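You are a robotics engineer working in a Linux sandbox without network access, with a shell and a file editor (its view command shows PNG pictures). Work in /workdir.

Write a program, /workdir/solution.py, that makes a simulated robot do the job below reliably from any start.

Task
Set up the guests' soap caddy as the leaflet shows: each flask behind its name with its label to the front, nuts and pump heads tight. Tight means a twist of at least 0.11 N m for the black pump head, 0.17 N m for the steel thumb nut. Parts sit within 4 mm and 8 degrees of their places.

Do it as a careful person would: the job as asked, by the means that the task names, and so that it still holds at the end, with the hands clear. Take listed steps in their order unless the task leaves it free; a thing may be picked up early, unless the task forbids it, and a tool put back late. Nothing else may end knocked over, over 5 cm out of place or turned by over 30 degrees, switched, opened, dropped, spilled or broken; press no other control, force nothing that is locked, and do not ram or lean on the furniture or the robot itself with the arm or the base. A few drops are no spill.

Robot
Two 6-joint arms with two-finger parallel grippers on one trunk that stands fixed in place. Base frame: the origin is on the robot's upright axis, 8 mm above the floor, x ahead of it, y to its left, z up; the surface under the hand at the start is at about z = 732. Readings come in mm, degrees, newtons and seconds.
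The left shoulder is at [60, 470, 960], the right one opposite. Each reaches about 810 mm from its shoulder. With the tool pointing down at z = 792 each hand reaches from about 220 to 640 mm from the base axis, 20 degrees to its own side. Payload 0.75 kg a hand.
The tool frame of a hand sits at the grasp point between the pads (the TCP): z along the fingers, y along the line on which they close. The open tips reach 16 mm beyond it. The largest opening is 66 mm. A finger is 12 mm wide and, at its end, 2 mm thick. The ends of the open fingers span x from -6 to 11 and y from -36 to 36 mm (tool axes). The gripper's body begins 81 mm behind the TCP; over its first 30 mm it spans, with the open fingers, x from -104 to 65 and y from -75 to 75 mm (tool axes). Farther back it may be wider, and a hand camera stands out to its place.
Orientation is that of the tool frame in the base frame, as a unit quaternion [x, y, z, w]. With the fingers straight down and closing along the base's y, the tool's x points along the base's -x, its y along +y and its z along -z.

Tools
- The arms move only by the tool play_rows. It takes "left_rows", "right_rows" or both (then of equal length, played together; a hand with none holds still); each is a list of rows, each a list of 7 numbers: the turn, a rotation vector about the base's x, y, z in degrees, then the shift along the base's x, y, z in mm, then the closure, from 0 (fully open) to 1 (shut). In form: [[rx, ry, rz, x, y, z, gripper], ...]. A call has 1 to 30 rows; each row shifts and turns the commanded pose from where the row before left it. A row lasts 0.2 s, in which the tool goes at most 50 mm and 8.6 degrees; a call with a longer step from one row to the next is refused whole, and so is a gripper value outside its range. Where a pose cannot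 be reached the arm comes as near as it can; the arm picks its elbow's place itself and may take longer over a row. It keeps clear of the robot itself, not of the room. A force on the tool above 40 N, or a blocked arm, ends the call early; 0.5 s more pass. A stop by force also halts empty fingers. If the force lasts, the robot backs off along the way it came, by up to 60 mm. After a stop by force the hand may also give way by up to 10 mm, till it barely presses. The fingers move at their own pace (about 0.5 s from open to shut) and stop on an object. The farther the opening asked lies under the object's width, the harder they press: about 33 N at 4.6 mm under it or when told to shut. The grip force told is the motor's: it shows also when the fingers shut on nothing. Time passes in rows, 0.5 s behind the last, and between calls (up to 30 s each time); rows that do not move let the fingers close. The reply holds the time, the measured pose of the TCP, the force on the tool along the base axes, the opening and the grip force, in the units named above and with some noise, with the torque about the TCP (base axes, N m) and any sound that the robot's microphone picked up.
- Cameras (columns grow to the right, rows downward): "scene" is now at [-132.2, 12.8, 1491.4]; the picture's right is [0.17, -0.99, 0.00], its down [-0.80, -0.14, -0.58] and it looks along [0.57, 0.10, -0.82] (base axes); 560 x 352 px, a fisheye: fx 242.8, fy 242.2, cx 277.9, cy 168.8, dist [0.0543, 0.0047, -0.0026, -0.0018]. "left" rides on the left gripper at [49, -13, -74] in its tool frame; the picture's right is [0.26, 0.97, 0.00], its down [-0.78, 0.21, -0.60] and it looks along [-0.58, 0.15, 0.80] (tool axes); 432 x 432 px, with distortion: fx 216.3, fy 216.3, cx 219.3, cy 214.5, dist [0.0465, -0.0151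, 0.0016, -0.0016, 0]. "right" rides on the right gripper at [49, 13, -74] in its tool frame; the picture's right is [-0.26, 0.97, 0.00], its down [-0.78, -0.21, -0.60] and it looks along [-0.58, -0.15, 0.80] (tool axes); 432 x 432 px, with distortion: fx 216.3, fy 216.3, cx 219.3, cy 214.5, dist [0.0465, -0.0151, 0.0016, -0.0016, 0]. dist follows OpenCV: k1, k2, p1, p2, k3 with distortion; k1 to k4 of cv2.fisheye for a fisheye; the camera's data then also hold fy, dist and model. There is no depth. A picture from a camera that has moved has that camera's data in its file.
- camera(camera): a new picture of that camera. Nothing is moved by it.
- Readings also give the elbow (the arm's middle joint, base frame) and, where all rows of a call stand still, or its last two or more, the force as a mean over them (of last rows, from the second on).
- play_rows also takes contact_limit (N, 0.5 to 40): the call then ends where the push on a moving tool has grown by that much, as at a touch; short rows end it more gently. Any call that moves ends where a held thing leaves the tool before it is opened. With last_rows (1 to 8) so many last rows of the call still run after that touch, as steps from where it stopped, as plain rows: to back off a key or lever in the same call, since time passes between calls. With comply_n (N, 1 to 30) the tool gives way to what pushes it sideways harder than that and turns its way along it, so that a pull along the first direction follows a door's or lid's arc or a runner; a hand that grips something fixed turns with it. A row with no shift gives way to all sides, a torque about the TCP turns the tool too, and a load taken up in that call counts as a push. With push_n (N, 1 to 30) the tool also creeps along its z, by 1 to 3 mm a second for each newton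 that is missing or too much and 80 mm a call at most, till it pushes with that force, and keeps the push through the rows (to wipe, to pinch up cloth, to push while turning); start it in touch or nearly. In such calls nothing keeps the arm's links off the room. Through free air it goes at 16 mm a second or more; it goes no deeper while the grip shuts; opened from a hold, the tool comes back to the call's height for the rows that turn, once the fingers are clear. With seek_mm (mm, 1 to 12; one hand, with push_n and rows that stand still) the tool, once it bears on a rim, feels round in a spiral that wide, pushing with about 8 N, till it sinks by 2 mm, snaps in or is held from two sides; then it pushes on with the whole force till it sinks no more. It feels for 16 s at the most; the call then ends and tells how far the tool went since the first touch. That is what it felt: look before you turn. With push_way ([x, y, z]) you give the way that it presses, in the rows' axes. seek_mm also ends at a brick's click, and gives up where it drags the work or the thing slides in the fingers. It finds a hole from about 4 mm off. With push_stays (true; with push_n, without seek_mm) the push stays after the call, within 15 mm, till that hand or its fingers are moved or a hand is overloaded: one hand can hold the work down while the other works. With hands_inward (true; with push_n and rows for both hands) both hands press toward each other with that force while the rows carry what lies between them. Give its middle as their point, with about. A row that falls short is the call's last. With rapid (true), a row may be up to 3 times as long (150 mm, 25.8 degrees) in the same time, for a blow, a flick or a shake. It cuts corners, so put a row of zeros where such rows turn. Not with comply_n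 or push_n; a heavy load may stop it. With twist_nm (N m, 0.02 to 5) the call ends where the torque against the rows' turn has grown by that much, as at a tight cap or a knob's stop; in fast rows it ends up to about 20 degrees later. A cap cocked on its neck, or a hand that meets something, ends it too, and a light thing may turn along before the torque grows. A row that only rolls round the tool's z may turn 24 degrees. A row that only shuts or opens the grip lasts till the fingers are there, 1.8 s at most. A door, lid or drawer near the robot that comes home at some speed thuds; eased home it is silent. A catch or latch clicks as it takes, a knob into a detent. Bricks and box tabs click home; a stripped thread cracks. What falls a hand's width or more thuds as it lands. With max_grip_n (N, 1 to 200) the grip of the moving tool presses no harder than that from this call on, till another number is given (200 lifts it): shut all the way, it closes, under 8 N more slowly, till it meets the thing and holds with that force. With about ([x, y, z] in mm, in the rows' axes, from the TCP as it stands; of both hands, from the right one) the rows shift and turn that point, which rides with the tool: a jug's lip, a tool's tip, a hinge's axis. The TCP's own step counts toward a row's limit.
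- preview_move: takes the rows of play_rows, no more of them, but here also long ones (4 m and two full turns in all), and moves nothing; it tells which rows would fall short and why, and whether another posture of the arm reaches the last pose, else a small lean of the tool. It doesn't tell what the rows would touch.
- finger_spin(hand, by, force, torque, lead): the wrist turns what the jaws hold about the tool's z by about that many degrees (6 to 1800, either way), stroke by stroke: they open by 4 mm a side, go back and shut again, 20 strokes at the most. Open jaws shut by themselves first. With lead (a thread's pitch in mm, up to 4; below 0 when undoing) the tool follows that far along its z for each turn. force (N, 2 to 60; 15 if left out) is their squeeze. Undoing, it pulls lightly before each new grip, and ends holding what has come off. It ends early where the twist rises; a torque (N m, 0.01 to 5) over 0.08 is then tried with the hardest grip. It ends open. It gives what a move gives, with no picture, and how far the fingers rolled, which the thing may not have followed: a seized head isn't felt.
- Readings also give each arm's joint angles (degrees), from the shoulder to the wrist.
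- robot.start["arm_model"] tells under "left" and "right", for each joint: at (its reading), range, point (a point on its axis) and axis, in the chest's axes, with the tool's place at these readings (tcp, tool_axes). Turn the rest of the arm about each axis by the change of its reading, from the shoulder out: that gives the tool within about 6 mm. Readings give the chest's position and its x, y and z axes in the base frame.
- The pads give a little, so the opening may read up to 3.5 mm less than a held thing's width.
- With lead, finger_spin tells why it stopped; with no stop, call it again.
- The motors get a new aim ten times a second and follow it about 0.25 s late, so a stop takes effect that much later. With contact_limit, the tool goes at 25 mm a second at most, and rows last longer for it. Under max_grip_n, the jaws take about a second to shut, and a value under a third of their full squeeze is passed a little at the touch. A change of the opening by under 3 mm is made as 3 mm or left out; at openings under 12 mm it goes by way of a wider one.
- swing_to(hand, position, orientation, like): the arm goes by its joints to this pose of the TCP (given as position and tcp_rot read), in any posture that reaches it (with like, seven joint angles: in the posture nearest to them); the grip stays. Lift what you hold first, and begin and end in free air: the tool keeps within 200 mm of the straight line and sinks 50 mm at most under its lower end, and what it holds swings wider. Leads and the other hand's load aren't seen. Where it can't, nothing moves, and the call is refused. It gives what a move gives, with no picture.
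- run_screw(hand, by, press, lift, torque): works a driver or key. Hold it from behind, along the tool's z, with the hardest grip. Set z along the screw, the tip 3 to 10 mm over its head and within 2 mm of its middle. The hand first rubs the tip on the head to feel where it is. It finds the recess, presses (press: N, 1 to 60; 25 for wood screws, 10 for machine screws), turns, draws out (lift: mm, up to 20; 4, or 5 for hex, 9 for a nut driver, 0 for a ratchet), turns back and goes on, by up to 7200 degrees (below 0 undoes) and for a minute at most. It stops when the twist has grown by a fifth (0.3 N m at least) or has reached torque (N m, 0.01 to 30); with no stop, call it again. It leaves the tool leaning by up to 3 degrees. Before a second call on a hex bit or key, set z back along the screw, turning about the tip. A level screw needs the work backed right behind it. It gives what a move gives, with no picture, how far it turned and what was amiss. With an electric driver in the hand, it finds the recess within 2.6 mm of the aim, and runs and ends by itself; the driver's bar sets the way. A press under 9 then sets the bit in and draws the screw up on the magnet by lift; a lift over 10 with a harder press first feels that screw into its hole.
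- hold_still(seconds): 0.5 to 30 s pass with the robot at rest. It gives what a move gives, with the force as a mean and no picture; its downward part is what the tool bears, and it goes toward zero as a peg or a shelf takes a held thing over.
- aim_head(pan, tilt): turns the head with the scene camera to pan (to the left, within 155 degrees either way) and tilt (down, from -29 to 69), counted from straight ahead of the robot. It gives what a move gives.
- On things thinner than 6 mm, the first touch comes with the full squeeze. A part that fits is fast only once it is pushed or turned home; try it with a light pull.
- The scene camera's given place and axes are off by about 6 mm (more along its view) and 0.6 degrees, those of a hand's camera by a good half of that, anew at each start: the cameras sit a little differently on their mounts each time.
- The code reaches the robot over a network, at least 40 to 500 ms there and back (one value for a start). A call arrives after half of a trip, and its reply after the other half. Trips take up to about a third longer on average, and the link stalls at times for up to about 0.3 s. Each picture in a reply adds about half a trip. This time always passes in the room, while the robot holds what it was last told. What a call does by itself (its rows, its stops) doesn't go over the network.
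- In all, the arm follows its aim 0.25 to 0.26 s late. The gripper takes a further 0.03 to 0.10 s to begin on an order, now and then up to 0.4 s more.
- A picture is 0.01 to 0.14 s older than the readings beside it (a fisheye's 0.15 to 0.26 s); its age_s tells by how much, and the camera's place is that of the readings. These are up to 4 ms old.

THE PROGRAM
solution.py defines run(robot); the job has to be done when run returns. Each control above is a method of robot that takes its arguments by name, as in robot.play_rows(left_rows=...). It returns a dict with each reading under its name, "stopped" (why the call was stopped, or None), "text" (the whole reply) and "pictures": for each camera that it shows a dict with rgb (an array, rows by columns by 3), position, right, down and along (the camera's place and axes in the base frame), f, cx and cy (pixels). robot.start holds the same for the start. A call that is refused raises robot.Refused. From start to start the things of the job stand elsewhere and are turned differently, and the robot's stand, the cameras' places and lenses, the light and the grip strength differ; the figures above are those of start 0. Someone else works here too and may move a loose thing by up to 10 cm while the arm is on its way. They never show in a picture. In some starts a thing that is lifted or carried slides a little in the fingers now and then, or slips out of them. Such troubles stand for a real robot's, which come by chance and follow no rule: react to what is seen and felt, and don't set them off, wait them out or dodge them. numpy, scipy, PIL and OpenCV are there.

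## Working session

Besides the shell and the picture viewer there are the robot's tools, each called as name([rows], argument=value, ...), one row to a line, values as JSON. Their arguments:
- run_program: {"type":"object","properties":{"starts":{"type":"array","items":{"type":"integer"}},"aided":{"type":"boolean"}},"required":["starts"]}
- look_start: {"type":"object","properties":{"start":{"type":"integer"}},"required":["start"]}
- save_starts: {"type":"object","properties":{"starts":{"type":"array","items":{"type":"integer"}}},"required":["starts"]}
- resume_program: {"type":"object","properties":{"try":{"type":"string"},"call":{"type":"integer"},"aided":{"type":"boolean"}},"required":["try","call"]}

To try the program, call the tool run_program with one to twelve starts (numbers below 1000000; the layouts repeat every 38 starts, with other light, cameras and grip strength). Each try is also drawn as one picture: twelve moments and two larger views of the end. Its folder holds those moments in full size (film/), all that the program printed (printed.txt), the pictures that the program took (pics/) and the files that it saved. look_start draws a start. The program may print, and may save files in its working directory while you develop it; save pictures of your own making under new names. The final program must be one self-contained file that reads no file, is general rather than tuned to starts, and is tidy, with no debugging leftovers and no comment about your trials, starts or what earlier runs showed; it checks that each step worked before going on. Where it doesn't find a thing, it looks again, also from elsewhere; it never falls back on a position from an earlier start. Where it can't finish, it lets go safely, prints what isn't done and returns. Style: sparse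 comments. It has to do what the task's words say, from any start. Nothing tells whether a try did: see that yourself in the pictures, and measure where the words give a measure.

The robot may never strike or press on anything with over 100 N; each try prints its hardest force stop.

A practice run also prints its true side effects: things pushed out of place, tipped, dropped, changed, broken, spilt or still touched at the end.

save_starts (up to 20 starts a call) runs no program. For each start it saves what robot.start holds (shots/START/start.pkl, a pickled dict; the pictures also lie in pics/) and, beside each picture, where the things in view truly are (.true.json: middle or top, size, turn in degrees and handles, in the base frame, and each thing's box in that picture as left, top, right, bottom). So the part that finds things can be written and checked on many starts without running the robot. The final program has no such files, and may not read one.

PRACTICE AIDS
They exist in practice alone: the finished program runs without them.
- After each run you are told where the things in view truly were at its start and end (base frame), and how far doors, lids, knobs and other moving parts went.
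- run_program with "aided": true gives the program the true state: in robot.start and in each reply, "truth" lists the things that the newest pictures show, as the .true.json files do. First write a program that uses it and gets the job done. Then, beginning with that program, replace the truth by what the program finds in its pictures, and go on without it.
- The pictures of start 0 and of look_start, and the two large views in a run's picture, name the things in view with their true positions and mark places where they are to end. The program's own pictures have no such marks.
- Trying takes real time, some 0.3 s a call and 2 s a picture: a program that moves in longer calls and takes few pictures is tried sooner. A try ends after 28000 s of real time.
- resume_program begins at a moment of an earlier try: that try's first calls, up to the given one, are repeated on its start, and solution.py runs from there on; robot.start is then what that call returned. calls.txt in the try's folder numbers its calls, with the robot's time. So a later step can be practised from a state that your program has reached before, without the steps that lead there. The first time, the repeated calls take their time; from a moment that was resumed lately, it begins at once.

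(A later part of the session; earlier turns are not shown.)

```bash
cd /workdir; cat src/10_geometry.py src/20_solids.py src/25_parts.py
```

```text
"""Sets up the soap caddy: drip dish, flasks, lock plate, thumb nuts, pump heads.

Solid models of the parts are fitted to the edges in the pictures. One Kalman filter holds the
places of the parts and the errors of arms and cameras, and the hands are steered by it.
Lengths are in mm, angles in degrees, poses are 4 x 4 matrices.
"""
import copy
import functools
import itertools
from collections import Counter, namedtuple

import cv2
import numpy as np
from scipy.sparse.csgraph import dijkstra
from scipy.spatial import ConvexHull, cKDTree
from scipy.spatial.transform import Rotation

HANDS = ("left", "right")
RAD = np.pi / 180
BLOCKED = 1e3
norm = np.linalg.norm


# ---------------------------------------------------------------- poses and kinematics

def vec(*numbers):
    return np.array(numbers, float)


UP = vec(0, 0, 1)
DOWNWARD = np.diag([-1.0, 1.0, -1.0, 1.0])


def unit(v):
    return v / (norm(v, axis=-1, keepdims=True) + 1e-12)


def wrap(angle, period=360):
    return (angle + period / 2) % period - period / 2


def shift(*xyz):
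    pose = np.eye(4)
    pose[:3, 3] = np.ravel(xyz)
    return pose


def turn(*rotvec):
    pose = np.eye(4)
    pose[:3, :3] = cv2.Rodrigues(np.ravel(rotvec) * RAD)[0]
    return pose


def spin(angle):
    return turn(0, 0, angle)


def inverse(pose):
    result = np.eye(4)
    result[:3, :3] = pose[:3, :3].T
    result[:3, 3] = -pose[:3, 3] @ pose[:3, :3]
    return result


def apply(pose, points):
    return np.asarray(points) @ pose[:3, :3].T + pose[:3, 3]


def rotvec_of(pose):
    return Rotation.from_matrix(pose[:3, :3]).as_rotvec(degrees=True)


def heading(v):
    return np.arctan2(v[1], v[0]) / RAD


def yaw_of(pose):
    return heading(pose[:3, 0])


def tilt_of(pose):
    return np.arccos(np.clip(pose[2, 2], -1, 1)) / RAD


def nudged(pose, step):
    """The pose turned about its own origin by step[:3] and shifted by step[3:], in outer axes."""
    result = turn(step[:3]) @ pose
    result[:3, 3] = pose[:3, 3] + step[3:]
    return result


def step_between(start, end):
    return np.r_[rotvec_of(end[:3, :3] @ start[:3, :3].T), end[:3, 3] - start[:3, 3]]


def raised(pose, height):
    return shift(0, 0, height) @ pose


def twists(origin, axes=np.eye(3)):
    """Base-frame twists of turns about the axes through the origin and of shifts along them."""
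    result = np.zeros((6, 6))
    result[:3, :3] = axes * RAD
    result[3:, :3] = np.cross(origin, axes.T).T * RAD
    result[3:, 3:] = axes
    return result


SHOULDER = {"left": vec(60, 470, 960), "right": vec(60, -470, 960)}
SIDE = {"left": 1, "right": -1}
UPPER_ARM, FOREARM, HAND_LENGTH, ELBOW_BEND = 305.9, 300.0, 199.7, 11.3
JOINT_LOW, JOINT_HIGH = vec(-150, -95, 32, -165, 15, -167), vec(150, 67, 165, 165, 121, 167)


def joints_for(hand, pose):
    """The six joint angles (signs as on the right arm) for a tool pose, or the nearest to it."""
    wrist = pose[:3, 3] - pose[:3, 2] * HAND_LENGTH - SHOULDER[hand]
    span = min(max(norm(wrist), 60), UPPER_ARM + FOREARM - 0.1)
    slope = np.arctan2(norm(wrist[:2]), wrist[2]) / RAD
    upper = slope - np.arccos((UPPER_ARM ** 2 + span ** 2 - FOREARM ** 2) / (2 * UPPER_ARM * span)) / RAD
    fore = slope + np.arccos((FOREARM ** 2 + span ** 2 - UPPER_ARM ** 2) / (2 * FOREARM * span)) / RAD
    m = (spin(heading(wrist)) @ turn(0, fore, 0))[:3, :3].T @ pose[:3, :3]
    return vec(heading(wrist), upper - ELBOW_BEND, fore - upper + ELBOW_BEND,
               heading(m[:, 2]), tilt_of(m), heading((-m[2, 0], m[2, 1])))


def arm_frames(hand, q):
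    """Frames of the six joints, then the tool's."""
    waist = shift(SHOULDER[hand]) @ spin(q[0])
    upper = waist @ turn(0, q[1] + ELBOW_BEND, 0)
    elbow = upper @ shift(0, 0, UPPER_ARM) @ turn(0, q[2] - ELBOW_BEND, 0)
    fore = elbow @ shift(0, 0, FOREARM) @ spin(q[3])
    wrist = fore @ turn(0, q[4], 0)
    roll = wrist @ spin(q[5])
    return waist, upper, elbow, fore, wrist, roll, roll @ shift(0, 0, HAND_LENGTH)


def joint_twists(frames):
    axes = np.array([frame[:3, k] for frame, k in zip(frames, (2, 1, 1, 2, 1, 2))])
    points = np.array([frame[:3, 3] for frame in frames[:6]])
    return np.hstack([axes, np.cross(points, axes)]).T * RAD
# ---------------------------------------------------------------- solid models

# Brightness range against the table's, then blueness and greenness.
FINISH = {
    "table": (0.6, 1.1, 0, 0),
    "black": (0.0, 0.15, 0, 0),
    "black top": (0.16, 0.5, 0, 0),
    "steel": (0.3, 2.0, -0.2, 0),
    "silver": (0.3, 2.0, -0.2, 0),
    "knurl": (0.2, 0.59, -0.1, 0),
    "post": (0.2, 0.59, 0, 0),
    "grey": (0.55, 1.6, -0.2, 0),
    "label": (0.7, 1.6, -0.3, 0),
    "paper": (1.11, 2.0, -0.2, 0),
    "teal": (0.1, 0.58, 0.5, 0.35),
    "pink": (0.3, 1.0, -0.5, -0.25),
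    "orange": (0.3, 1.0, -1.0, 0),
}
FINISHES = list(FINISH)
TONES = np.array(list(FINISH.values()))
# Weights of brightness, blueness and greenness, and a bias.
TINTS = {"black": (-4, 0, 0, 2.2), "bare": (1.5, 15, 0, 0.1),
         "teal": (0, 0, 12.5, -0.75), "pink": (0, 6, -25, -0.25), "orange": (0, -5, 7.5, -1.6)}


class Solid:
    """A convex body, less some convex holes that open to its outside."""

    def __init__(self, points, finish="black", holes=(), drawn=True, top=None):
        self.points, self.holes, self.drawn = np.asarray(points, float), holes, drawn
        self.finish, self.top = FINISHES.index(finish), FINISHES.index(top or finish)
        hull = ConvexHull(self.points)
        self.planes = np.unique(hull.equations.round(5), axis=0)
        self.middle = (self.points.min(0) + self.points.max(0)) / 2
        self.radius = norm(self.points - self.middle, axis=1).max()
        face, corner = np.nonzero(hull.neighbors > np.arange(len(hull.neighbors))[:, None])
        sides = hull.equations[np.c_[face, hull.neighbors[face, corner]]]
        ends = np.c_[hull.simplices[face, (corner + 1) % 3], hull.simplices[face, (corner + 2) % 3]]
        bend = np.sum(sides[:, 0, :3] * sides[:, 1, :3], axis=1)
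        real = bend < 0.9999
        self.sides, self.ends, self.sharp = sides[real], self.points[ends[real]], bend[real] < 0.6

    def edges(self, eye):
        facing = self.sides[..., :3] @ eye + self.sides[..., 3] > 0
        seen = (facing[:, 0] != facing[:, 1]) | (self.sharp & facing[:, 0])
        return np.concatenate([self.ends[seen]] + [hole.ends[hole.sharp] for hole in self.holes])

    def passage(self, eye, rays):
        """Where rays enter and leave, and through which faces."""
        slope = rays @ self.planes[:, :3].T
        reach = -(self.planes[:, :3] @ eye + self.planes[:, 3]) / (slope + 1e-12)
        entries, exits = np.where(slope < 0, reach, 0), np.where(slope >= 0, reach, np.inf)
        return entries.max(1), exits.min(1), entries.argmax(1), exits.argmin(1)

    def hit(self, eye, rays):
        """Distance along each ray, and the surface's normal there."""
        near, far, face, _ = self.passage(eye, rays)
        normal = self.planes[face, :3]
        for hole in self.holes:
            start, end, _, wall = hole.passage(eye, rays)
            through = (start < near + 0.02) & (end > near)
            near[through], normal[through] = end[through], -hole.planes[wall[through], :3]
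        return np.where(near < far - 0.02, near, np.inf), normal


def box(x, y, z):
    """Corner points; x and y are ranges or half widths."""
    return np.array(list(itertools.product(*[(-k, k) if np.isscalar(k) else k for k in (x, y, z)])), float)


def lathe(profile, x=0.0, y=0.0, sides=20):
    """Points of a body of revolution from (radius, height) pairs."""
    angles = np.arange(sides) * 2 * np.pi / sides
    grow = 2 / (1 + np.cos(np.pi / sides))
    return np.array([(x + grow * r * np.cos(a), y + grow * r * np.sin(a), z) for r, z in profile for a in angles])


def rounded(half_x, half_y, profile):
    """Points of a rectangle that is widened by (radius, height) pairs."""
    return np.array([(sx * (half_x + r * np.cos(a)), sy * (half_y + r * np.sin(a)), z)
                     for r, z in profile for a in np.linspace(0, np.pi / 2, 4) for sx in (-1, 1) for sy in (-1, 1)])


def cast(bodies, eye, rays):
    """For rays from the eye into (solids, pose) bodies: distance, finish and number of the body hit."""
    depth, finish, owner = np.full(len(rays), np.inf), np.zeros(len(rays), int), np.full(len(rays), -1)
    for number, (solids, pose) in enumerate(bodies):
        local_eye, local_rays = apply(inverse(pose), eye), rays @ pose[:3, :3]
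        for solid in solids:
            offset = solid.middle - local_eye
            close = np.nonzero((local_rays @ offset) ** 2 > offset @ offset - solid.radius ** 2)[0]
            if len(close):
                reach, normal = solid.hit(local_eye, local_rays[close])
                nearer = reach < depth[close]
                close = close[nearer]
                depth[close], owner[close] = reach[nearer], number
                finish[close] = np.where(normal[nearer] @ pose[2, :3] > 0.8, solid.top, solid.finish)
    return depth, finish, owner
# ---------------------------------------------------------------- the parts
# In each part's own frame x runs along its length, -y is its front and z is up.

COLOURS = ("teal", "pink", "orange")
FLASKS = tuple(colour + " flask" for colour in COLOURS)
NUTS = ("first nut", "second nut")
PUMPS = ("first pump", "second pump", "third pump")
SLOTS, POSTS, ROW = (-62, 0, 62), (-112, 112), 25.25
BASE, FLOOR, RIM_TOP, POCKET_TOP, POST_TOP, STUD_TOP = 8, 10, 15.5, 44.3, 131, 146
FLASK_TOP, PLATE_TOP, NUT_TOP, REST_TOP, STAND_TOP = 142, 6, 16, 14, 114

# start: height at which it takes; angle: from there until it is snug; snug, firm: twists in N m that end a stroke.
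Thread = namedtuple("Thread", "start pitch angle snug firm")
THREADS = {"nut": Thread(143, 1, 2180, 0.1, 0.25), "pump": Thread(134, 3, 720, 0.12, 0.2)}

# The leaflet's steps; within a step the order is free. yaws: the ways in which a part may face.
Task = namedtuple("Task", "title parts holder local yaws")
STEPS = [[Task("drip dish", ["dish"], "caddy", shift(0, -31.1, FLOOR), (0, 180))],
         [Task(flask, [flask], "caddy", shift(x, ROW, FLOOR), (0,)) for flask, x in zip(FLASKS, SLOTS)],
         [Task("lock plate", ["plate"], "caddy", shift(0, ROW, POST_TOP), (0, 180))],
         [Task(side + " thumb nut", NUTS, "caddy", shift(x, ROW, THREADS["nut"].start), range(0, 360, 30))
          for side, x in zip(HANDS, POSTS)],
         [Task("pump head on the " + flask, PUMPS, flask, shift(0, 0, THREADS["pump"].start), (2,)) for flask in FLASKS]]


def caddy_solids():
    def walls(outer, inner, height):
        return Solid(box(*outer, (1, height)), holes=[Solid(box(*inner, (1, height)))], top="black top")

    solids = [Solid(box(126, 55, (0, BASE))), walls((89.5, (-54, -8)), (86.5, (-51, -11.3)), RIM_TOP)]
    for x, colour in zip(SLOTS, COLOURS):
        solids.append(walls(*[((x - k, x + k), (ROW - k, ROW + k)) for k in (26.6, 24.6)], POCKET_TOP))
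        solids.append(Solid(box((x - 23.5, x + 23.5), (ROW - 26.8, ROW - 26.6), (36, 43.3)), colour, drawn=False))
    for x in POSTS:
        solids.append(Solid(lathe([(6.1, 1), (6.1, POST_TOP - 0.7)], x, ROW), "post", top="silver"))
        solids.append(Solid(lathe([(2.6, POST_TOP - 3), (2.6, STUD_TOP)], x, ROW, 12), "post", top="silver"))
    return solids


def flask_solids(colour):
    body = np.r_[rounded(16, 16, [(4.5, 0), (6.5, 3), (6.5, 111), (5.2, 115)]), rounded(8, 8, [(5, 121.5)])]
    return [Solid(body, colour),
            Solid(lathe([(11.9, 119), (11.9, FLASK_TOP - 0.3)]), colour),
            Solid(lathe([(9, FLASK_TOP - 3), (9, FLASK_TOP - 0.1)])),
            Solid(box(17.6, (-22.7, -20), (44, 100)), "label")]


def pump_solids():
    ring = lathe([(2.8, 0)], sides=8)[:, [0, 2, 1]]
    knee = ring + [0, -23.3, 42.3]
    return [Solid(lathe([(15.9, 0), (15.9, 14.2), (5, 24)])),
            Solid(lathe([(3.6, 22), (3.6, 39)], sides=10)),
            Solid(lathe([(10.4, 37.3), (10.4, 46.2), (8.9, 47.7)])),
            Solid(np.r_[ring + [0, -5, 42.8], knee]),
            Solid(np.r_[knee, apply(turn(45, 0, 0), 0.85 * ring) + [0, -28.2, 38.6]]),
            Solid(lathe([(2.1, -98), (2.1, 0)], sides=8), "grey")]


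def finger_solids():
    """The finger on the tool's +y side when the jaws are shut."""
    knuckle = box((-22.2, 20.3), (6, 24.8), (-39.8,))
    bulge = [(16.8 + 10.3 * np.cos(a), y, -49 + 10.3 * np.sin(a))
             for a in np.linspace(-np.pi / 2, np.pi / 4, 6) for y in (7.8, 26.2)]
    return [Solid(np.r_[box((-1, 8.6), (0.4, 0.6), (16.3,)), knuckle]),
            Solid(np.r_[knuckle, box((-27.8,), (7.8, 26.3), (-56.6,)), bulge], drawn=False),
            Solid(box((-17.9, 18.8), (7.8, 26.3), (-71.7, -56.6)), drawn=False)]


SHAPES = {
    "caddy": caddy_solids(),
    "dish": [Solid(rounded(80, 13, [(5, 0), (5, 13.5)]), "table", top="steel")],
    "plate": [Solid(box(124, 21.1, (0, PLATE_TOP)), "table", top="silver", holes=[
        Solid(lathe([(r, 0), (r, PLATE_TOP)], x)) for r, places in ((13.5, SLOTS), (3.7, POSTS)) for x in places])],
    "rest": [Solid(box((x - 5, x + 5), 26, (0, REST_TOP - 0.5)), "table") for x in (-90, 90)]
    + [Solid(box(86, 6, (0, 4)), "table")],
    "stand": [Solid(box(95, 40, (0, 5)), "grey"), Solid(box(89, 15.3, (106, STAND_TOP)), "grey"),
              Solid(box((-89, -84), 15, (1, 108)), "grey"), Solid(box((84, 89), 15, (1, 108)), "grey")],
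    "leaflet": [Solid(np.r_[box(210, (-96.5, -93), (3,)), box(210, (57, 60), (265,))], "paper"),
                Solid(np.r_[box(200, (-90, 96.5), (0,)), box(200, (55,), (250,))], "grey", drawn=False)],
    **{flask: flask_solids(colour) for flask, colour in zip(FLASKS, COLOURS)},
    **dict.fromkeys(NUTS, [Solid(lathe([(11.5, 6), (11.5, NUT_TOP - 1), (10.85, NUT_TOP)]), "knurl", top="silver"),
                           Solid(lathe([(7.3, 0), (7.3, 6.5)]), "knurl")]),
    **dict.fromkeys(PUMPS, pump_solids()),
}
LYING = {"pump": [shift(0, 0, 18) @ turn(0, 99, 0) @ spin(roll) for roll in (20, 160)],
         "flask": [shift(0, 0, 22.5) @ turn(0, 90, 0) @ spin(roll) for roll in range(0, 360, 90)]}
FINGERS = {side: [Solid(s.points * [1, side, 1], drawn=s.drawn) for s in finger_solids()] for side in (-1, 1)}
HAND = [Solid(box(22, 75, (-108, -79))), Solid(box((-38, 24), 27, (-230, -81))), Solid(box((-106, -35), 23, (-135, -100))),
        Solid(np.r_[box((20, 65), 28, (-111, -81)), box((42, 56), 22, (-72,))])]
LINK = [Solid(box(35, 35, (-30, 330)))]
PLATFORM = [Solid(box((-200, 175), 610, (770, 834)))]
CAMERA_MOUNT = {"left": shift(48.3, -12.55, -74.45) @ turn(-31.2, -23.98, 72.4),
                "right": shift(49.5, 13.3, -73.35) @ turn(-25.72, -33.3, 100.8)}
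FULL_OPENING = 66
PAD = vec(3.5, 0, 8)


def finger_bodies(tool, opening):
    return [(solids, tool @ shift(0, side * opening / 2, 0)) for side, solids in FINGERS.items()]
```

```bash
cd /workdir; cat src/30_pictures.py src/40_world.py src/45_room.py
```

```text
# ---------------------------------------------------------------- pictures and their edges

def sample(image, pixels):
    flat = np.asarray(pixels, np.float32).reshape(-1, 2)
    padded = np.resize(flat, (len(flat) // 1024 + 1, 1024, 2))
    values = cv2.remap(image, padded, None, cv2.INTER_LINEAR, borderMode=cv2.BORDER_CONSTANT)
    return values.reshape((-1,) + image.shape[2:])[:len(flat)].reshape(np.shape(pixels)[:-1] + image.shape[2:])


class Picture:
    def __init__(self, camera, data, readings):
        self.camera, self.readings, self.rgb = camera, readings, np.asarray(data["rgb"])[..., :3].astype(np.float32)
        self.given_pose = shift(data["position"])
        axes = np.array([data["right"], data["down"], data["along"]]).T
        self.given_pose[:3, :3] = Rotation.from_matrix(axes).as_matrix()
        self.pose = self.given_pose
        self.focal, self.centre = vec(data["f"], data.get("fy", data["f"])), vec(data["cx"], data["cy"])
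        self.fisheye, self.lens = data.get("model") == "fisheye", np.array(data.get("dist", np.zeros(5)), float)
        red, green, blue = np.moveaxis(self.rgb / self.table_colour().astype(np.float32), 2, 0)
        light = (red + green + blue) / 3
        hues = cv2.GaussianBlur(np.dstack([blue - red, green - (red + blue) / 2, light + 0.3]), (0, 0), 0.9)
        self.tone = np.dstack([cv2.GaussianBlur(light, (0, 0), 0.6), hues[..., :2] / hues[..., 2:]])
        self.slopes = [cv2.Scharr(self.tone, cv2.CV_32F, *order) / 32 for order in ((1, 0), (0, 1))]
        self.grain = 0.004 + 2 * float(np.median(np.abs(self.slopes[0][..., 0])))
        self.free = np.zeros(self.rgb.shape[:2], np.float32)
        self.free[3:-3, 3:-3] = 1

    def table_colour(self):
        """The table is the bluest of the large, light and even areas."""
        small = cv2.resize(self.rgb, None, fx=0.25, fy=0.25, interpolation=cv2.INTER_AREA)
        light = small.mean(2)
        even = cv2.morphologyEx(light, cv2.MORPH_GRADIENT, np.ones((3, 3))) < 0.15 * light
        colours = small[even & (light > 45) & (small[..., 0] > 0.5 * small[..., 1]) & (small.max(2) < 252)]
        if len(colours) < 20:
            return vec(130, 145, 155)
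        blueness = colours[:, 2] / colours[:, 0]
        return np.median(colours[blueness >= 0.92 * np.percentile(blueness, 95)], axis=0)

    def to_pixels(self, local):
        if self.fisheye:
            off = norm(local[..., :2], axis=-1) + 1e-9
            angle = np.arctan2(off, local[..., 2])
            bent = local[..., :2] * (angle * np.polyval(np.r_[self.lens[::-1], 1], angle ** 2) / off)[..., None]
        else:
            flat = np.clip(local[..., :2] / np.maximum(local[..., 2:], 1.0), -1.35, 1.35)
            x, y = flat[..., 0], flat[..., 1]
            k1, k2, p1, p2, k3 = self.lens
            r2 = x * x + y * y
            gain = 1 + r2 * (k1 + r2 * (k2 + r2 * k3)) + 2 * (p1 * y + p2 * x)
            bent = np.stack([x * gain + p2 * r2, y * gain + p1 * r2], axis=-1)
        return bent * self.focal + self.centre

    def project(self, points):
        return self.to_pixels(apply(inverse(self.pose), points))

    def rays(self, pixels):
        flat = ((np.asarray(pixels, float) - self.centre) / self.focal).reshape(-1, 1, 2)
        undo = cv2.fisheye.undistortPoints if self.fisheye else cv2.undistortPoints
        flat = undo(flat, np.eye(3), self.lens).reshape(-1, 2)
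        return unit(np.c_[flat, np.ones(len(flat))]) @ self.pose[:3, :3].T

    def shows(self, points):
        ahead = unit(points - self.pose[:3, 3]) @ self.pose[:3, 2] > 0.4
        return ahead & (sample(self.free, self.project(points)) > 0.99)

    def tint(self, finish):
        """From 0 to 1, how much each pixel looks like a finish."""
        return np.clip(self.tone @ np.float32(TINTS[finish][:3]) + TINTS[finish][3], 0, 1)

    def cover(self, bodies, rim):
        hidden = np.zeros(self.free.shape, np.uint8)
        for solids, pose in bodies:
            for solid in solids:
                local = apply(inverse(self.pose) @ pose, solid.points)
                pixels = local[:, :2] / np.maximum(local[:, 2:], 1) * self.focal * 1.015 + self.centre
                cv2.fillConvexPoly(hidden, cv2.convexHull(pixels.round().astype(np.int32)), 1)
        self.free *= 1 - cv2.dilate(hidden, np.ones((2 * rim + 1,) * 2))


class Outline:
    """Points on the edges that the first of the bodies should show in a picture."""

    def __init__(self, picture, bodies, count=1):
        eye, pixel = picture.pose[:3, 3], 1 / picture.focal[0]
        ends = np.concatenate([apply(pose, solid.edges(apply(inverse(pose), eye)))
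                               for solids, pose in bodies[:count] for solid in solids if solid.drawn])
        lengths = norm(unit(ends[:, 0] - eye) - unit(ends[:, 1] - eye), axis=1) / pixel
        self.spacing = np.clip(lengths.sum() / 700, 1.5, 5)
        marks = np.arange(self.spacing / 2, lengths.sum() - 1e-6, self.spacing)
        edge = np.searchsorted(np.cumsum(lengths), marks)
        ways = ends[edge, 0] - ends[edge, 1]
        points = ends[edge, 1] + ways * ((np.cumsum(lengths)[edge] - marks) / lengths[edge])[:, None]
        keep = picture.shows(points)
        points, ways = points[keep], ways[keep]
        rays = unit(points - eye)
        across = unit(np.cross(rays, ways))
        probes = np.concatenate([unit(rays + k * pixel * across) for k in (0, -1, 1)])
        depth, finish, _ = (k.reshape(3, -1) for k in cast(bodies, eye, probes))
        keep = (depth[0] > norm(points - eye, axis=1) - 1.5) & (finish[1] != finish[2])
        before, after = TONES[finish[1, keep]], TONES[finish[2, keep]]
        brighter = (after[:, 0] > before[:, 1]) * 1.0 - (before[:, 0] > after[:, 1])
        self.contrast = np.c_[brighter, 1.5 * unit(after[:, 2:] - before[:, 2:])].astype(np.float32)
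        self.shiny = np.isin(finish[1:, keep], [FINISHES.index("silver"), FINISHES.index("post")]).any(0)
        self.picture, self.points = picture, points[keep]
        self.pixels = picture.project(self.points)
        self.motion = np.stack([picture.project(self.points + 0.01 * k) - self.pixels for k in np.eye(3)], axis=2) * 100
        along = unit(np.einsum("nij,nj->ni", self.motion, ways[keep]))
        self.normals = np.c_[-along[:, 1], along[:, 0]].astype(np.float32)
        pull = np.einsum("ni,nij->nj", self.normals, self.motion)
        self.by_twist = np.c_[np.cross(self.points, pull), pull]

    def response(self, offsets, chosen=slice(None)):
        """How well the picture shows each point's edge at its pixel + offsets[..., point, :]."""
        dx, dy = (sample(slope, self.pixels[chosen] + offsets) for slope in self.picture.slopes)
        nx, ny, contrast = self.normals[chosen, :1], self.normals[chosen, 1:], self.contrast[chosen]
        across, along = dx * nx + dy * ny, dy * nx - dx * ny
        strength, askew = (np.einsum("...nc,nc->...n", k, contrast) for k in (across, along))
        strength = np.maximum(strength, 0)
        either_way = np.clip(np.abs(across[..., 0]) - np.abs(along[..., 0]), 0, 1.5 * strength + self.shiny[chosen])
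        return strength + either_way * (contrast[:, 0] == 0), np.abs(askew)

    def candidates(self, reach):
        """Offsets along the normals of up to four edges near each point, and their credibility."""
        steps = np.arange(-reach - 0.5, reach + 0.6, 0.5)
        strength, askew = (k.T for k in self.response(steps[:, None, None] * self.normals))
        left, middle, right = strength[:, :-2], strength[:, 1:-1], strength[:, 2:]
        clear = np.maximum(middle - askew[:, 1:-1] - self.picture.grain, 0) * ((middle >= left) & (middle > right))
        offsets = steps[1:-1] + np.clip(0.25 * (right - left) / np.maximum(2 * middle - left - right, 1e-9), -0.3, 0.3)
        credit = clear / (clear + self.picture.grain + 0.15 * clear.max(1, keepdims=True))
        best = np.argsort(-credit, axis=1)[:, :4]
        return np.take_along_axis(offsets, best, 1), np.take_along_axis(credit, best, 1)

    def search(self, spread):
        """The best match among the twists spread @ z, where z is standard normal."""
        chosen, rng = slice(None, None, len(self.points) // 130 + 1), np.random.default_rng(0)
        levers = np.cross(np.eye(3), self.points[chosen, None]).transpose(0, 2, 1)
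        moves = np.concatenate([self.motion[chosen] @ levers, self.motion[chosen]], axis=2) @ spread
        _, sizes, ways = np.linalg.svd(moves.reshape(-1, 6) / np.sqrt(len(moves)), full_matrices=False)
        if sizes[0] < 1.3:
            return np.zeros(6)
        ways, sizes = ways[sizes > 0.6], sizes[sizes > 0.6]
        cell = 1.5 if sizes[0] > 8 else 1.0
        half = int(min(3 * sizes[0] + 3, 60) / cell)
        grid = np.stack(np.mgrid[-half:half + 1, -half:half + 1], axis=-1) * cell
        strength, askew = self.response(grid[:, :, None], chosen)
        clear = np.maximum(strength - 1.5 * askew - self.picture.grain, 0)
        table = (clear / (clear + 0.03)).astype(np.float32)
        moves = (moves @ ways.T / cell).astype(np.float32)
        tries = np.r_[np.zeros((1, len(sizes))), rng.normal(size=(int(min(60 * sizes[0] ** 2, 6000)), len(sizes))) * 1.2]
        for slack, kept in ((3, 60), (1, 30), (0, 15), (0, 1)):
            slack = min(slack, int(sizes[0] / 3))
            loose = cv2.dilate(table, np.ones((2 * slack + 1,) * 2)).reshape(table.shape)
            i, j = (np.clip(np.rint(tries @ moves[:, k].T).astype(int) + half, 0, 2 * half) for k in (0, 1))
            score = loose[i, j, np.arange(len(moves))].mean(1) - 0.004 * np.sum(tries ** 2, axis=1)
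            best = tries[np.argsort(-score)[:kept]]
            jitter = np.minimum((slack + 0.7) * cell / sizes, 1) / np.sqrt(len(sizes)) * 1.3
            tries = np.r_[best, np.repeat(best, 30, axis=0) + rng.normal(size=(30 * len(best), len(sizes))) * jitter]
        return best[0] @ ways


class Match:
    """Fits the first bodies to a picture's edges by a move of the frame, whose covariance is doubt."""

    def __init__(self, picture, bodies, frame, doubt, count=1):
        self.score, self.length, self.pose, self.surprise = 0.0, 0.0, frame, 0.0
        root, axes = np.linalg.cholesky(doubt + 1e-6 * np.eye(6)), twists(frame[:3, 3], frame[:3, :3])
        outline = Outline(picture, bodies, count)
        if len(outline.points) < 8:
            return
        z = outline.search(axes @ root)
        for reach, widths in ((4, (1.8, 1.5, 1.2, 1.0)), (2, (0.9, 0.8, 0.7, 0.7))):
            moved = frame @ nudged(np.eye(4), root @ z) @ inverse(frame)
            outline = Outline(picture, [(s, moved @ pose) for s, pose in bodies[:count]] + bodies[count:], count)
            if len(outline.points) < 8:
                return
            offsets, credit = outline.candidates(reach)
            slopes = outline.by_twist @ twists((moved @ frame)[:3, 3], frame[:3, :3])
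            offsets = offsets + (slopes @ root @ z)[:, None]
            for width in widths:
                shares = credit * np.exp(-0.5 * ((offsets - (slopes @ root @ z)[:, None]) / width) ** 2)
                total = shares.sum(1)
                self.agreement = total / (total + 0.15)
                # Neighbouring points err alike, so a whole outline counts as a few dozen measurements.
                weights = self.agreement / (0.6 * width) ** 2 * min(outline.spacing / 8, 30 / len(total))
                self.information = slopes.T @ (slopes * weights[:, None])
                self.evidence = slopes.T @ (weights * (shares * offsets).sum(1) / (total + 1e-9))
                z = np.linalg.solve(np.eye(6) + root.T @ self.information @ root, root.T @ self.evidence)
        self.outline, self.pose, self.surprise = outline, frame @ nudged(np.eye(4), root @ z), norm(z)
        self.score, self.length = self.agreement.mean(), len(outline.points) * outline.spacing
# ---------------------------------------------------------------- where everything is

FREE = 1e3
ARM_DOUBT = vec(1, 0.8, 0.8, 3, 1.3, 1.5, 0.5, 0.5, 0.5, 4, 4, 4)
HAND_DOUBT = vec(0.25, 0.25, 0.2, 0.8, 0.8, 0.8)


class World:
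    """A Kalman filter over a tree of frames. Each frame has six errors: turns and shifts in its own axes."""

    def __init__(self):
        names = ["table", "scene camera", *SHAPES]
        names += [hand + piece for hand in HANDS for piece in (" joints", " shoulder", "", " camera")]
        self.slot = {name: slice(6 * k, 6 * k + 6) for k, name in enumerate(names)}
        self.covariance = np.zeros((6 * len(names),) * 2)
        self.local, self.parent = {}, {}
        self.offsets = {hand: np.zeros(6) for hand in HANDS}
        self.reading, self.bent, self.labels, self.table_edge = {}, {}, {}, None
        self.place("table", shift(0, 0, 735), (0.03, 0.03, 0.01, 0.01, 0.01, 12))
        for hand in HANDS:
            self.place(hand + " shoulder", shift(SHOULDER[hand]), ARM_DOUBT[6:])
            self.place(hand + " joints", np.eye(4), ARM_DOUBT[:6], hand + " shoulder")
            self.place(hand, np.eye(4), HAND_DOUBT, hand + " joints")
            self.place(hand + " camera", CAMERA_MOUNT[hand], (0.4, 0.4, 0.4, 2.5, 2.5, 4.5), hand)

    def place(self, name, local, doubt, parent=None):
        slot = self.slot[name]
        self.local[name], self.parent[name] = local, parent
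        self.covariance[slot], self.covariance[:, slot] = 0, 0
        self.covariance[slot, slot] = np.diag(np.square(doubt))

    def forget(self, name):
        for child in self.children(name):
            self.forget(child)
        for record in (self.local, self.parent, self.labels):
            record.pop(name, None)

    def state(self):
        return copy.deepcopy(vars(self))

    def restore(self, state):
        vars(self).update(copy.deepcopy(state))

    def things(self):
        return [name for name in SHAPES if name in self.local]

    def children(self, name):
        return [thing for thing in self.things() if self.parent[thing] == name]

    def pose(self, name, seen_from=None):
        pose = self.pose(self.parent[name]) @ self.local[name] if name else np.eye(4)
        return inverse(self.pose(seen_from)) @ pose if seen_from else pose

    def gain(self, name):
        """The frame's twist for each error."""
        if name is None:
            return np.zeros((6, len(self.covariance)))
        gain, pose = self.gain(self.parent[name]), self.pose(name)
        gain[:, self.slot[name]] = self.bent[name] if name in self.bent else twists(pose[:3, 3], pose[:3, :3])
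        return gain

    def relative_gain(self, name, other, frame):
        return np.linalg.solve(twists(frame[:3, 3], frame[:3, :3]), self.gain(name) - self.gain(other))

    def doubt(self, name, other, frame):
        gain = self.relative_gain(name, other, frame)
        return gain @ self.covariance @ gain.T

    def attach(self, name, parent):
        change = np.eye(len(self.covariance))
        change[self.slot[name]] = self.relative_gain(name, parent, self.pose(name))
        self.covariance = change @ self.covariance @ change.T
        self.local[name], self.parent[name] = self.pose(name, parent), parent

    def note_label(self, flask, signs):
        """Adds up the signs of a label on a flask's four faces, and makes the likeliest face its front."""
        signs = self.labels.get(flask, vec(0.01, 0, 0, 0)) + signs
        face, change, slot = signs.argmax(), np.eye(len(self.covariance)), self.slot[flask]
        change[slot, slot] = np.kron(np.eye(2), spin(-90 * face)[:3, :3])
        self.covariance = change @ self.covariance @ change.T
        self.local[flask], self.labels[flask] = self.local[flask] @ spin(90 * face), np.roll(signs, -face)

    def loosen(self, name, doubt):
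        """Allows for an unseen move of a thing: about the pads in the tool's axes if it is held, else in the base's."""
        own, parent = self.pose(name), self.parent[name]
        frame = self.pose(parent) @ shift(PAD) if parent in HANDS else shift(own[:3, 3])
        spread = np.linalg.solve(twists(own[:3, 3], own[:3, :3]), twists(frame[:3, 3], frame[:3, :3])) * doubt
        self.covariance[self.slot[name], self.slot[name]] += spread @ spread.T

    def correct(self, gain, information, evidence):
        """Takes in a measurement of gain @ errors, in information form."""
        cross = self.covariance @ gain.T
        weight = cross @ np.linalg.inv(np.eye(len(gain)) + information @ gain @ cross)
        self.covariance -= weight @ information @ cross.T
        self.covariance = (self.covariance + self.covariance.T) / 2
        errors = weight @ evidence
        for name in self.local:
            step = errors[self.slot[name]]
            self.local[name] = self.local[name] @ shift(step[3:]) @ turn(step[:3])
        for hand in HANDS:
            self.offsets[hand] += errors[self.slot[hand + " joints"]]
            self.read(hand, self.reading[hand])

    def pin(self, name, other, local, doubt):
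        """Takes in that the thing has this pose in the other's frame, with these doubts along the pose's axes."""
        step = step_between(inverse(local) @ self.pose(name, other), np.eye(4))
        frame = self.pose(other) @ local @ shift(-step[3:])
        information = np.diag(1 / np.square(doubt))
        self.correct(self.relative_gain(name, other, frame), information, information @ step)

    def read(self, hand, reading):
        """Takes in a new reading; the part of the hand's error that no offset explains changes with the way gone."""
        way = step_between(self.reading.get(hand, reading), reading)
        kept, slot = np.exp(-norm(way[:3]) / 90 - norm(way[3:]) / 300), self.slot[hand]
        self.covariance[slot] *= kept
        self.covariance[:, slot] *= kept
        self.covariance[slot, slot] += np.diag(HAND_DOUBT ** 2) * (1 - kept ** 2)
        self.local[hand] = nudged(np.eye(4), kept * step_between(np.eye(4), self.local[hand]))
        joints = joints_for(hand, reading)
        frames = arm_frames(hand, joints + self.offsets[hand])
        self.local[hand + " joints"] = shift(-SHOULDER[hand]) @ frames[-1] @ inverse(arm_frames(hand, joints)[-1]) @ reading
        self.reading[hand], self.bent[hand + " joints"] = reading, joint_twists(frames)

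    def joints_at(self, hand, tool):
        """What the joints read when the tool truly has this pose."""
        plain = shift(SHOULDER[hand]) @ inverse(self.local[hand + " shoulder"]) @ tool @ inverse(self.local[hand])
        return joints_for(hand, plain) - self.offsets[hand]

    def tool_at(self, hand, joints):
        plain = arm_frames(hand, joints + self.offsets[hand])[-1]
        return self.local[hand + " shoulder"] @ shift(-SHOULDER[hand]) @ plain @ self.local[hand]

    def strain(self, hand, tool):
        """A cost that grows near the joints' limits."""
        joints = self.joints_at(hand, tool)
        margin = np.minimum(joints - JOINT_LOW, JOINT_HIGH - joints)
        return BLOCKED if margin.min() < 0 else np.sum(np.maximum(1 - margin / vec(5, 6, 16, 10, 10, 6), 0) ** 2)
# ---------------------------------------------------------------- room to move

def surface_points(solids, spacing=5):
    rng, points = np.random.default_rng(0), []
    for solid in solids:
        hull = ConvexHull(solid.points)
        found = [np.linspace(a, b, int(norm(a - b) / 2) + 2) for a, b in solid.ends]
        for corners in solid.points[hull.simplices]:
            area = norm(np.cross(corners[1] - corners[0], corners[2] - corners[0])) / 2
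            found.append(rng.dirichlet((1, 1, 1), int(area / spacing ** 2)) @ corners)
        found = np.concatenate(found)
        for hole in solid.holes:
            found = found[(found @ hole.planes[:, :3].T + hole.planes[:, 3]).max(1) > 0.01]
        points.append(found[np.unique(np.round(found / spacing), axis=0, return_index=True)[1]])
    return np.concatenate(points)


class Bulk:
    """Convex pieces in the tool's frame, each with the distance that it should keep from things."""

    def __init__(self, opening, load=None):
        pieces = [(solid.points, 15) for solid in HAND]
        for side in (-1, 1):
            tip, joint = box((-2, 9), (0, 2), (16,)), box((-6.5, 11.5), (1.5, 6.5), (3,))
            knuckle = box((-22, 21), (6, 25), (-40,))
            for points, want in ((np.r_[tip, joint], 2), (np.r_[joint, knuckle], 6),
                                 (np.r_[knuckle, box(27.5, (7, 26.5), (-79, -50))], 10)):
                pieces.append(((points + [0, opening / 2, 0]) * [1, side, 1], want))
        if load is not None:
            pieces.append((load, 12))
        planes = [np.unique(ConvexHull(points).equations.round(4), axis=0) for points, _ in pieces]
        self.planes = np.array([np.resize(k, (max(map(len, planes)), 4)) for k in planes], np.float32)
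        self.corners = np.array([np.resize(points, (12, 3)) for points, _ in pieces])
        self.want = vec(*[want for _, want in pieces])


def hand_points(tool, opening):
    fingers = [(FINGER_POINTS + [0, opening / 2, 0]) * [1, side, 1] for side in (-1, 1)]
    return apply(tool, np.concatenate([HAND_POINTS, *fingers]))


def arm_points(hand, tool, opening):
    frames = arm_frames(hand, joints_for(hand, tool))
    return np.r_[hand_points(tool, opening), apply(frames[2], FOREARM_POINTS)]


POINTS = {name: surface_points(solids) for name, solids in SHAPES.items()}
CORNERS = {name: box(*zip(points.min(0), points.max(0))) for name, points in POINTS.items()}
HAND_POINTS, FINGER_POINTS = surface_points(HAND, 12), surface_points(FINGERS[1])
FOREARM_POINTS = surface_points([Solid(box(60, 60, (-40, FOREARM)))], 20)
PLATFORM_POINTS = surface_points([Solid(box((130, 175), 610, (770, 834)))], 8)


class Room:
    """What a hand has to keep clear of."""

    def __init__(self, world, without=(), more=()):
        clouds = [apply(world.pose(name), POINTS[name]) for name in world.things() if name not in without]
        points = np.concatenate([PLATFORM_POINTS, *clouds, *more])
        self.points = points[np.argsort(points[:, 2])].astype(np.float32)
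        self.heights, self.floor = self.points[:, 2].copy(), world.pose("table")[2, 3]

    def gaps(self, bulk, tool):
        corners = apply(tool, bulk.corners)
        gaps = corners[..., 2].min(1) - self.floor
        near = self.points[np.searchsorted(self.heights, np.float32(self.floor + gaps.min() - 40)):]
        low, high = corners.min((0, 1)) - 40, corners.max((0, 1)) + 40
        near = near[(near[:, 1] > low[1]) & (near[:, 1] < high[1]) & (near[:, 0] > low[0]) & (near[:, 0] < high[0])]
        planes = (bulk.planes @ inverse(tool)).astype(np.float32)
        return np.minimum(gaps, (planes[..., :3] @ near.T + planes[..., 3:]).max(1).min(1, initial=40))

    def crowding(self, bulk, tool, extra=0):
        gaps = self.gaps(bulk, tool)
        return BLOCKED if gaps.min() < 0 else np.sum(np.maximum(1 - gaps / (bulk.want + extra), 0) ** 2) * 3


def within_reach(hand, tool):
    """The tool pose, drawn toward the shoulder if it is too far."""
    wrist = tool[:3, 3] - tool[:3, 2] * HAND_LENGTH - SHOULDER[hand]
    excess = norm(wrist[:2]) - np.sqrt(max(584 ** 2 - wrist[2] ** 2, 1))
    return shift(*(-max(excess, 0) * unit(wrist[:2])), 0) @ tool


def route(world, room, bulk, hand, goal):
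    """Joint angles along a clear way to a tool pose, by a lazily checked road map; None if there is none."""
    rng, scale, start = np.random.default_rng(0), vec(9, 9, 6, 3.5, 3.5, 1.6), world.pose(hand)
    nodes = [world.joints_at(hand, start), world.joints_at(hand, goal)]
    vias = [raised(end, height) for end in (start, goal) for height in (30, 70, 120, 180, 250)]
    vias += [end @ shift(0, 0, -back) for end in (start, goal) for back in (40, 100)]
    for share in np.clip(rng.uniform(-0.3, 1.3, 50), 0, 1):
        between = world.tool_at(hand, nodes[0] + share * (nodes[1] - nodes[0]))
        vias.append(shift(rng.uniform((-130, -80, 0), (50, 80, 240))) @ between)
    vias = [within_reach(hand, via) for via in vias]
    nodes = np.array(nodes + [world.joints_at(hand, via) for via in vias if world.strain(hand, via) < BLOCKED])
    lengths = norm((nodes[:, None] - nodes) * scale, axis=2)
    tight = np.array([0, 0] + [room.crowding(bulk, world.tool_at(hand, q), 18) for q in nodes[2:]])
    costs, checked = lengths + 40 + 30 * (tight[:, None] + tight), {}

    def between(i, j, stride):
        return np.linspace(nodes[i], nodes[j], int(lengths[i, j] / stride) + 2)[1:]

    for _ in range(600):
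        before, path = dijkstra(costs, indices=0, return_predecessors=True)[1], [1]
        while path[0] != 0:
            path.insert(0, before[path[0]])
        edges = list(zip(path, path[1:]))
        fresh = [edge for edge in edges if frozenset(edge) not in checked]
        if not fresh:
            clear = all(checked[frozenset(edge)] < BLOCKED for edge in edges)
            return np.concatenate([between(*edge, 45) for edge in edges]) if clear else None
        (i, j), total = fresh[0], 0
        for q in rng.permutation(between(i, j, 22)[:-1]):
            total += room.crowding(bulk, world.tool_at(hand, q), 18)
            if total >= BLOCKED:
                break
        checked[frozenset((i, j))] = total
        costs[i, j] = costs[j, i] = costs[i, j] + 60 * total
    return None
```

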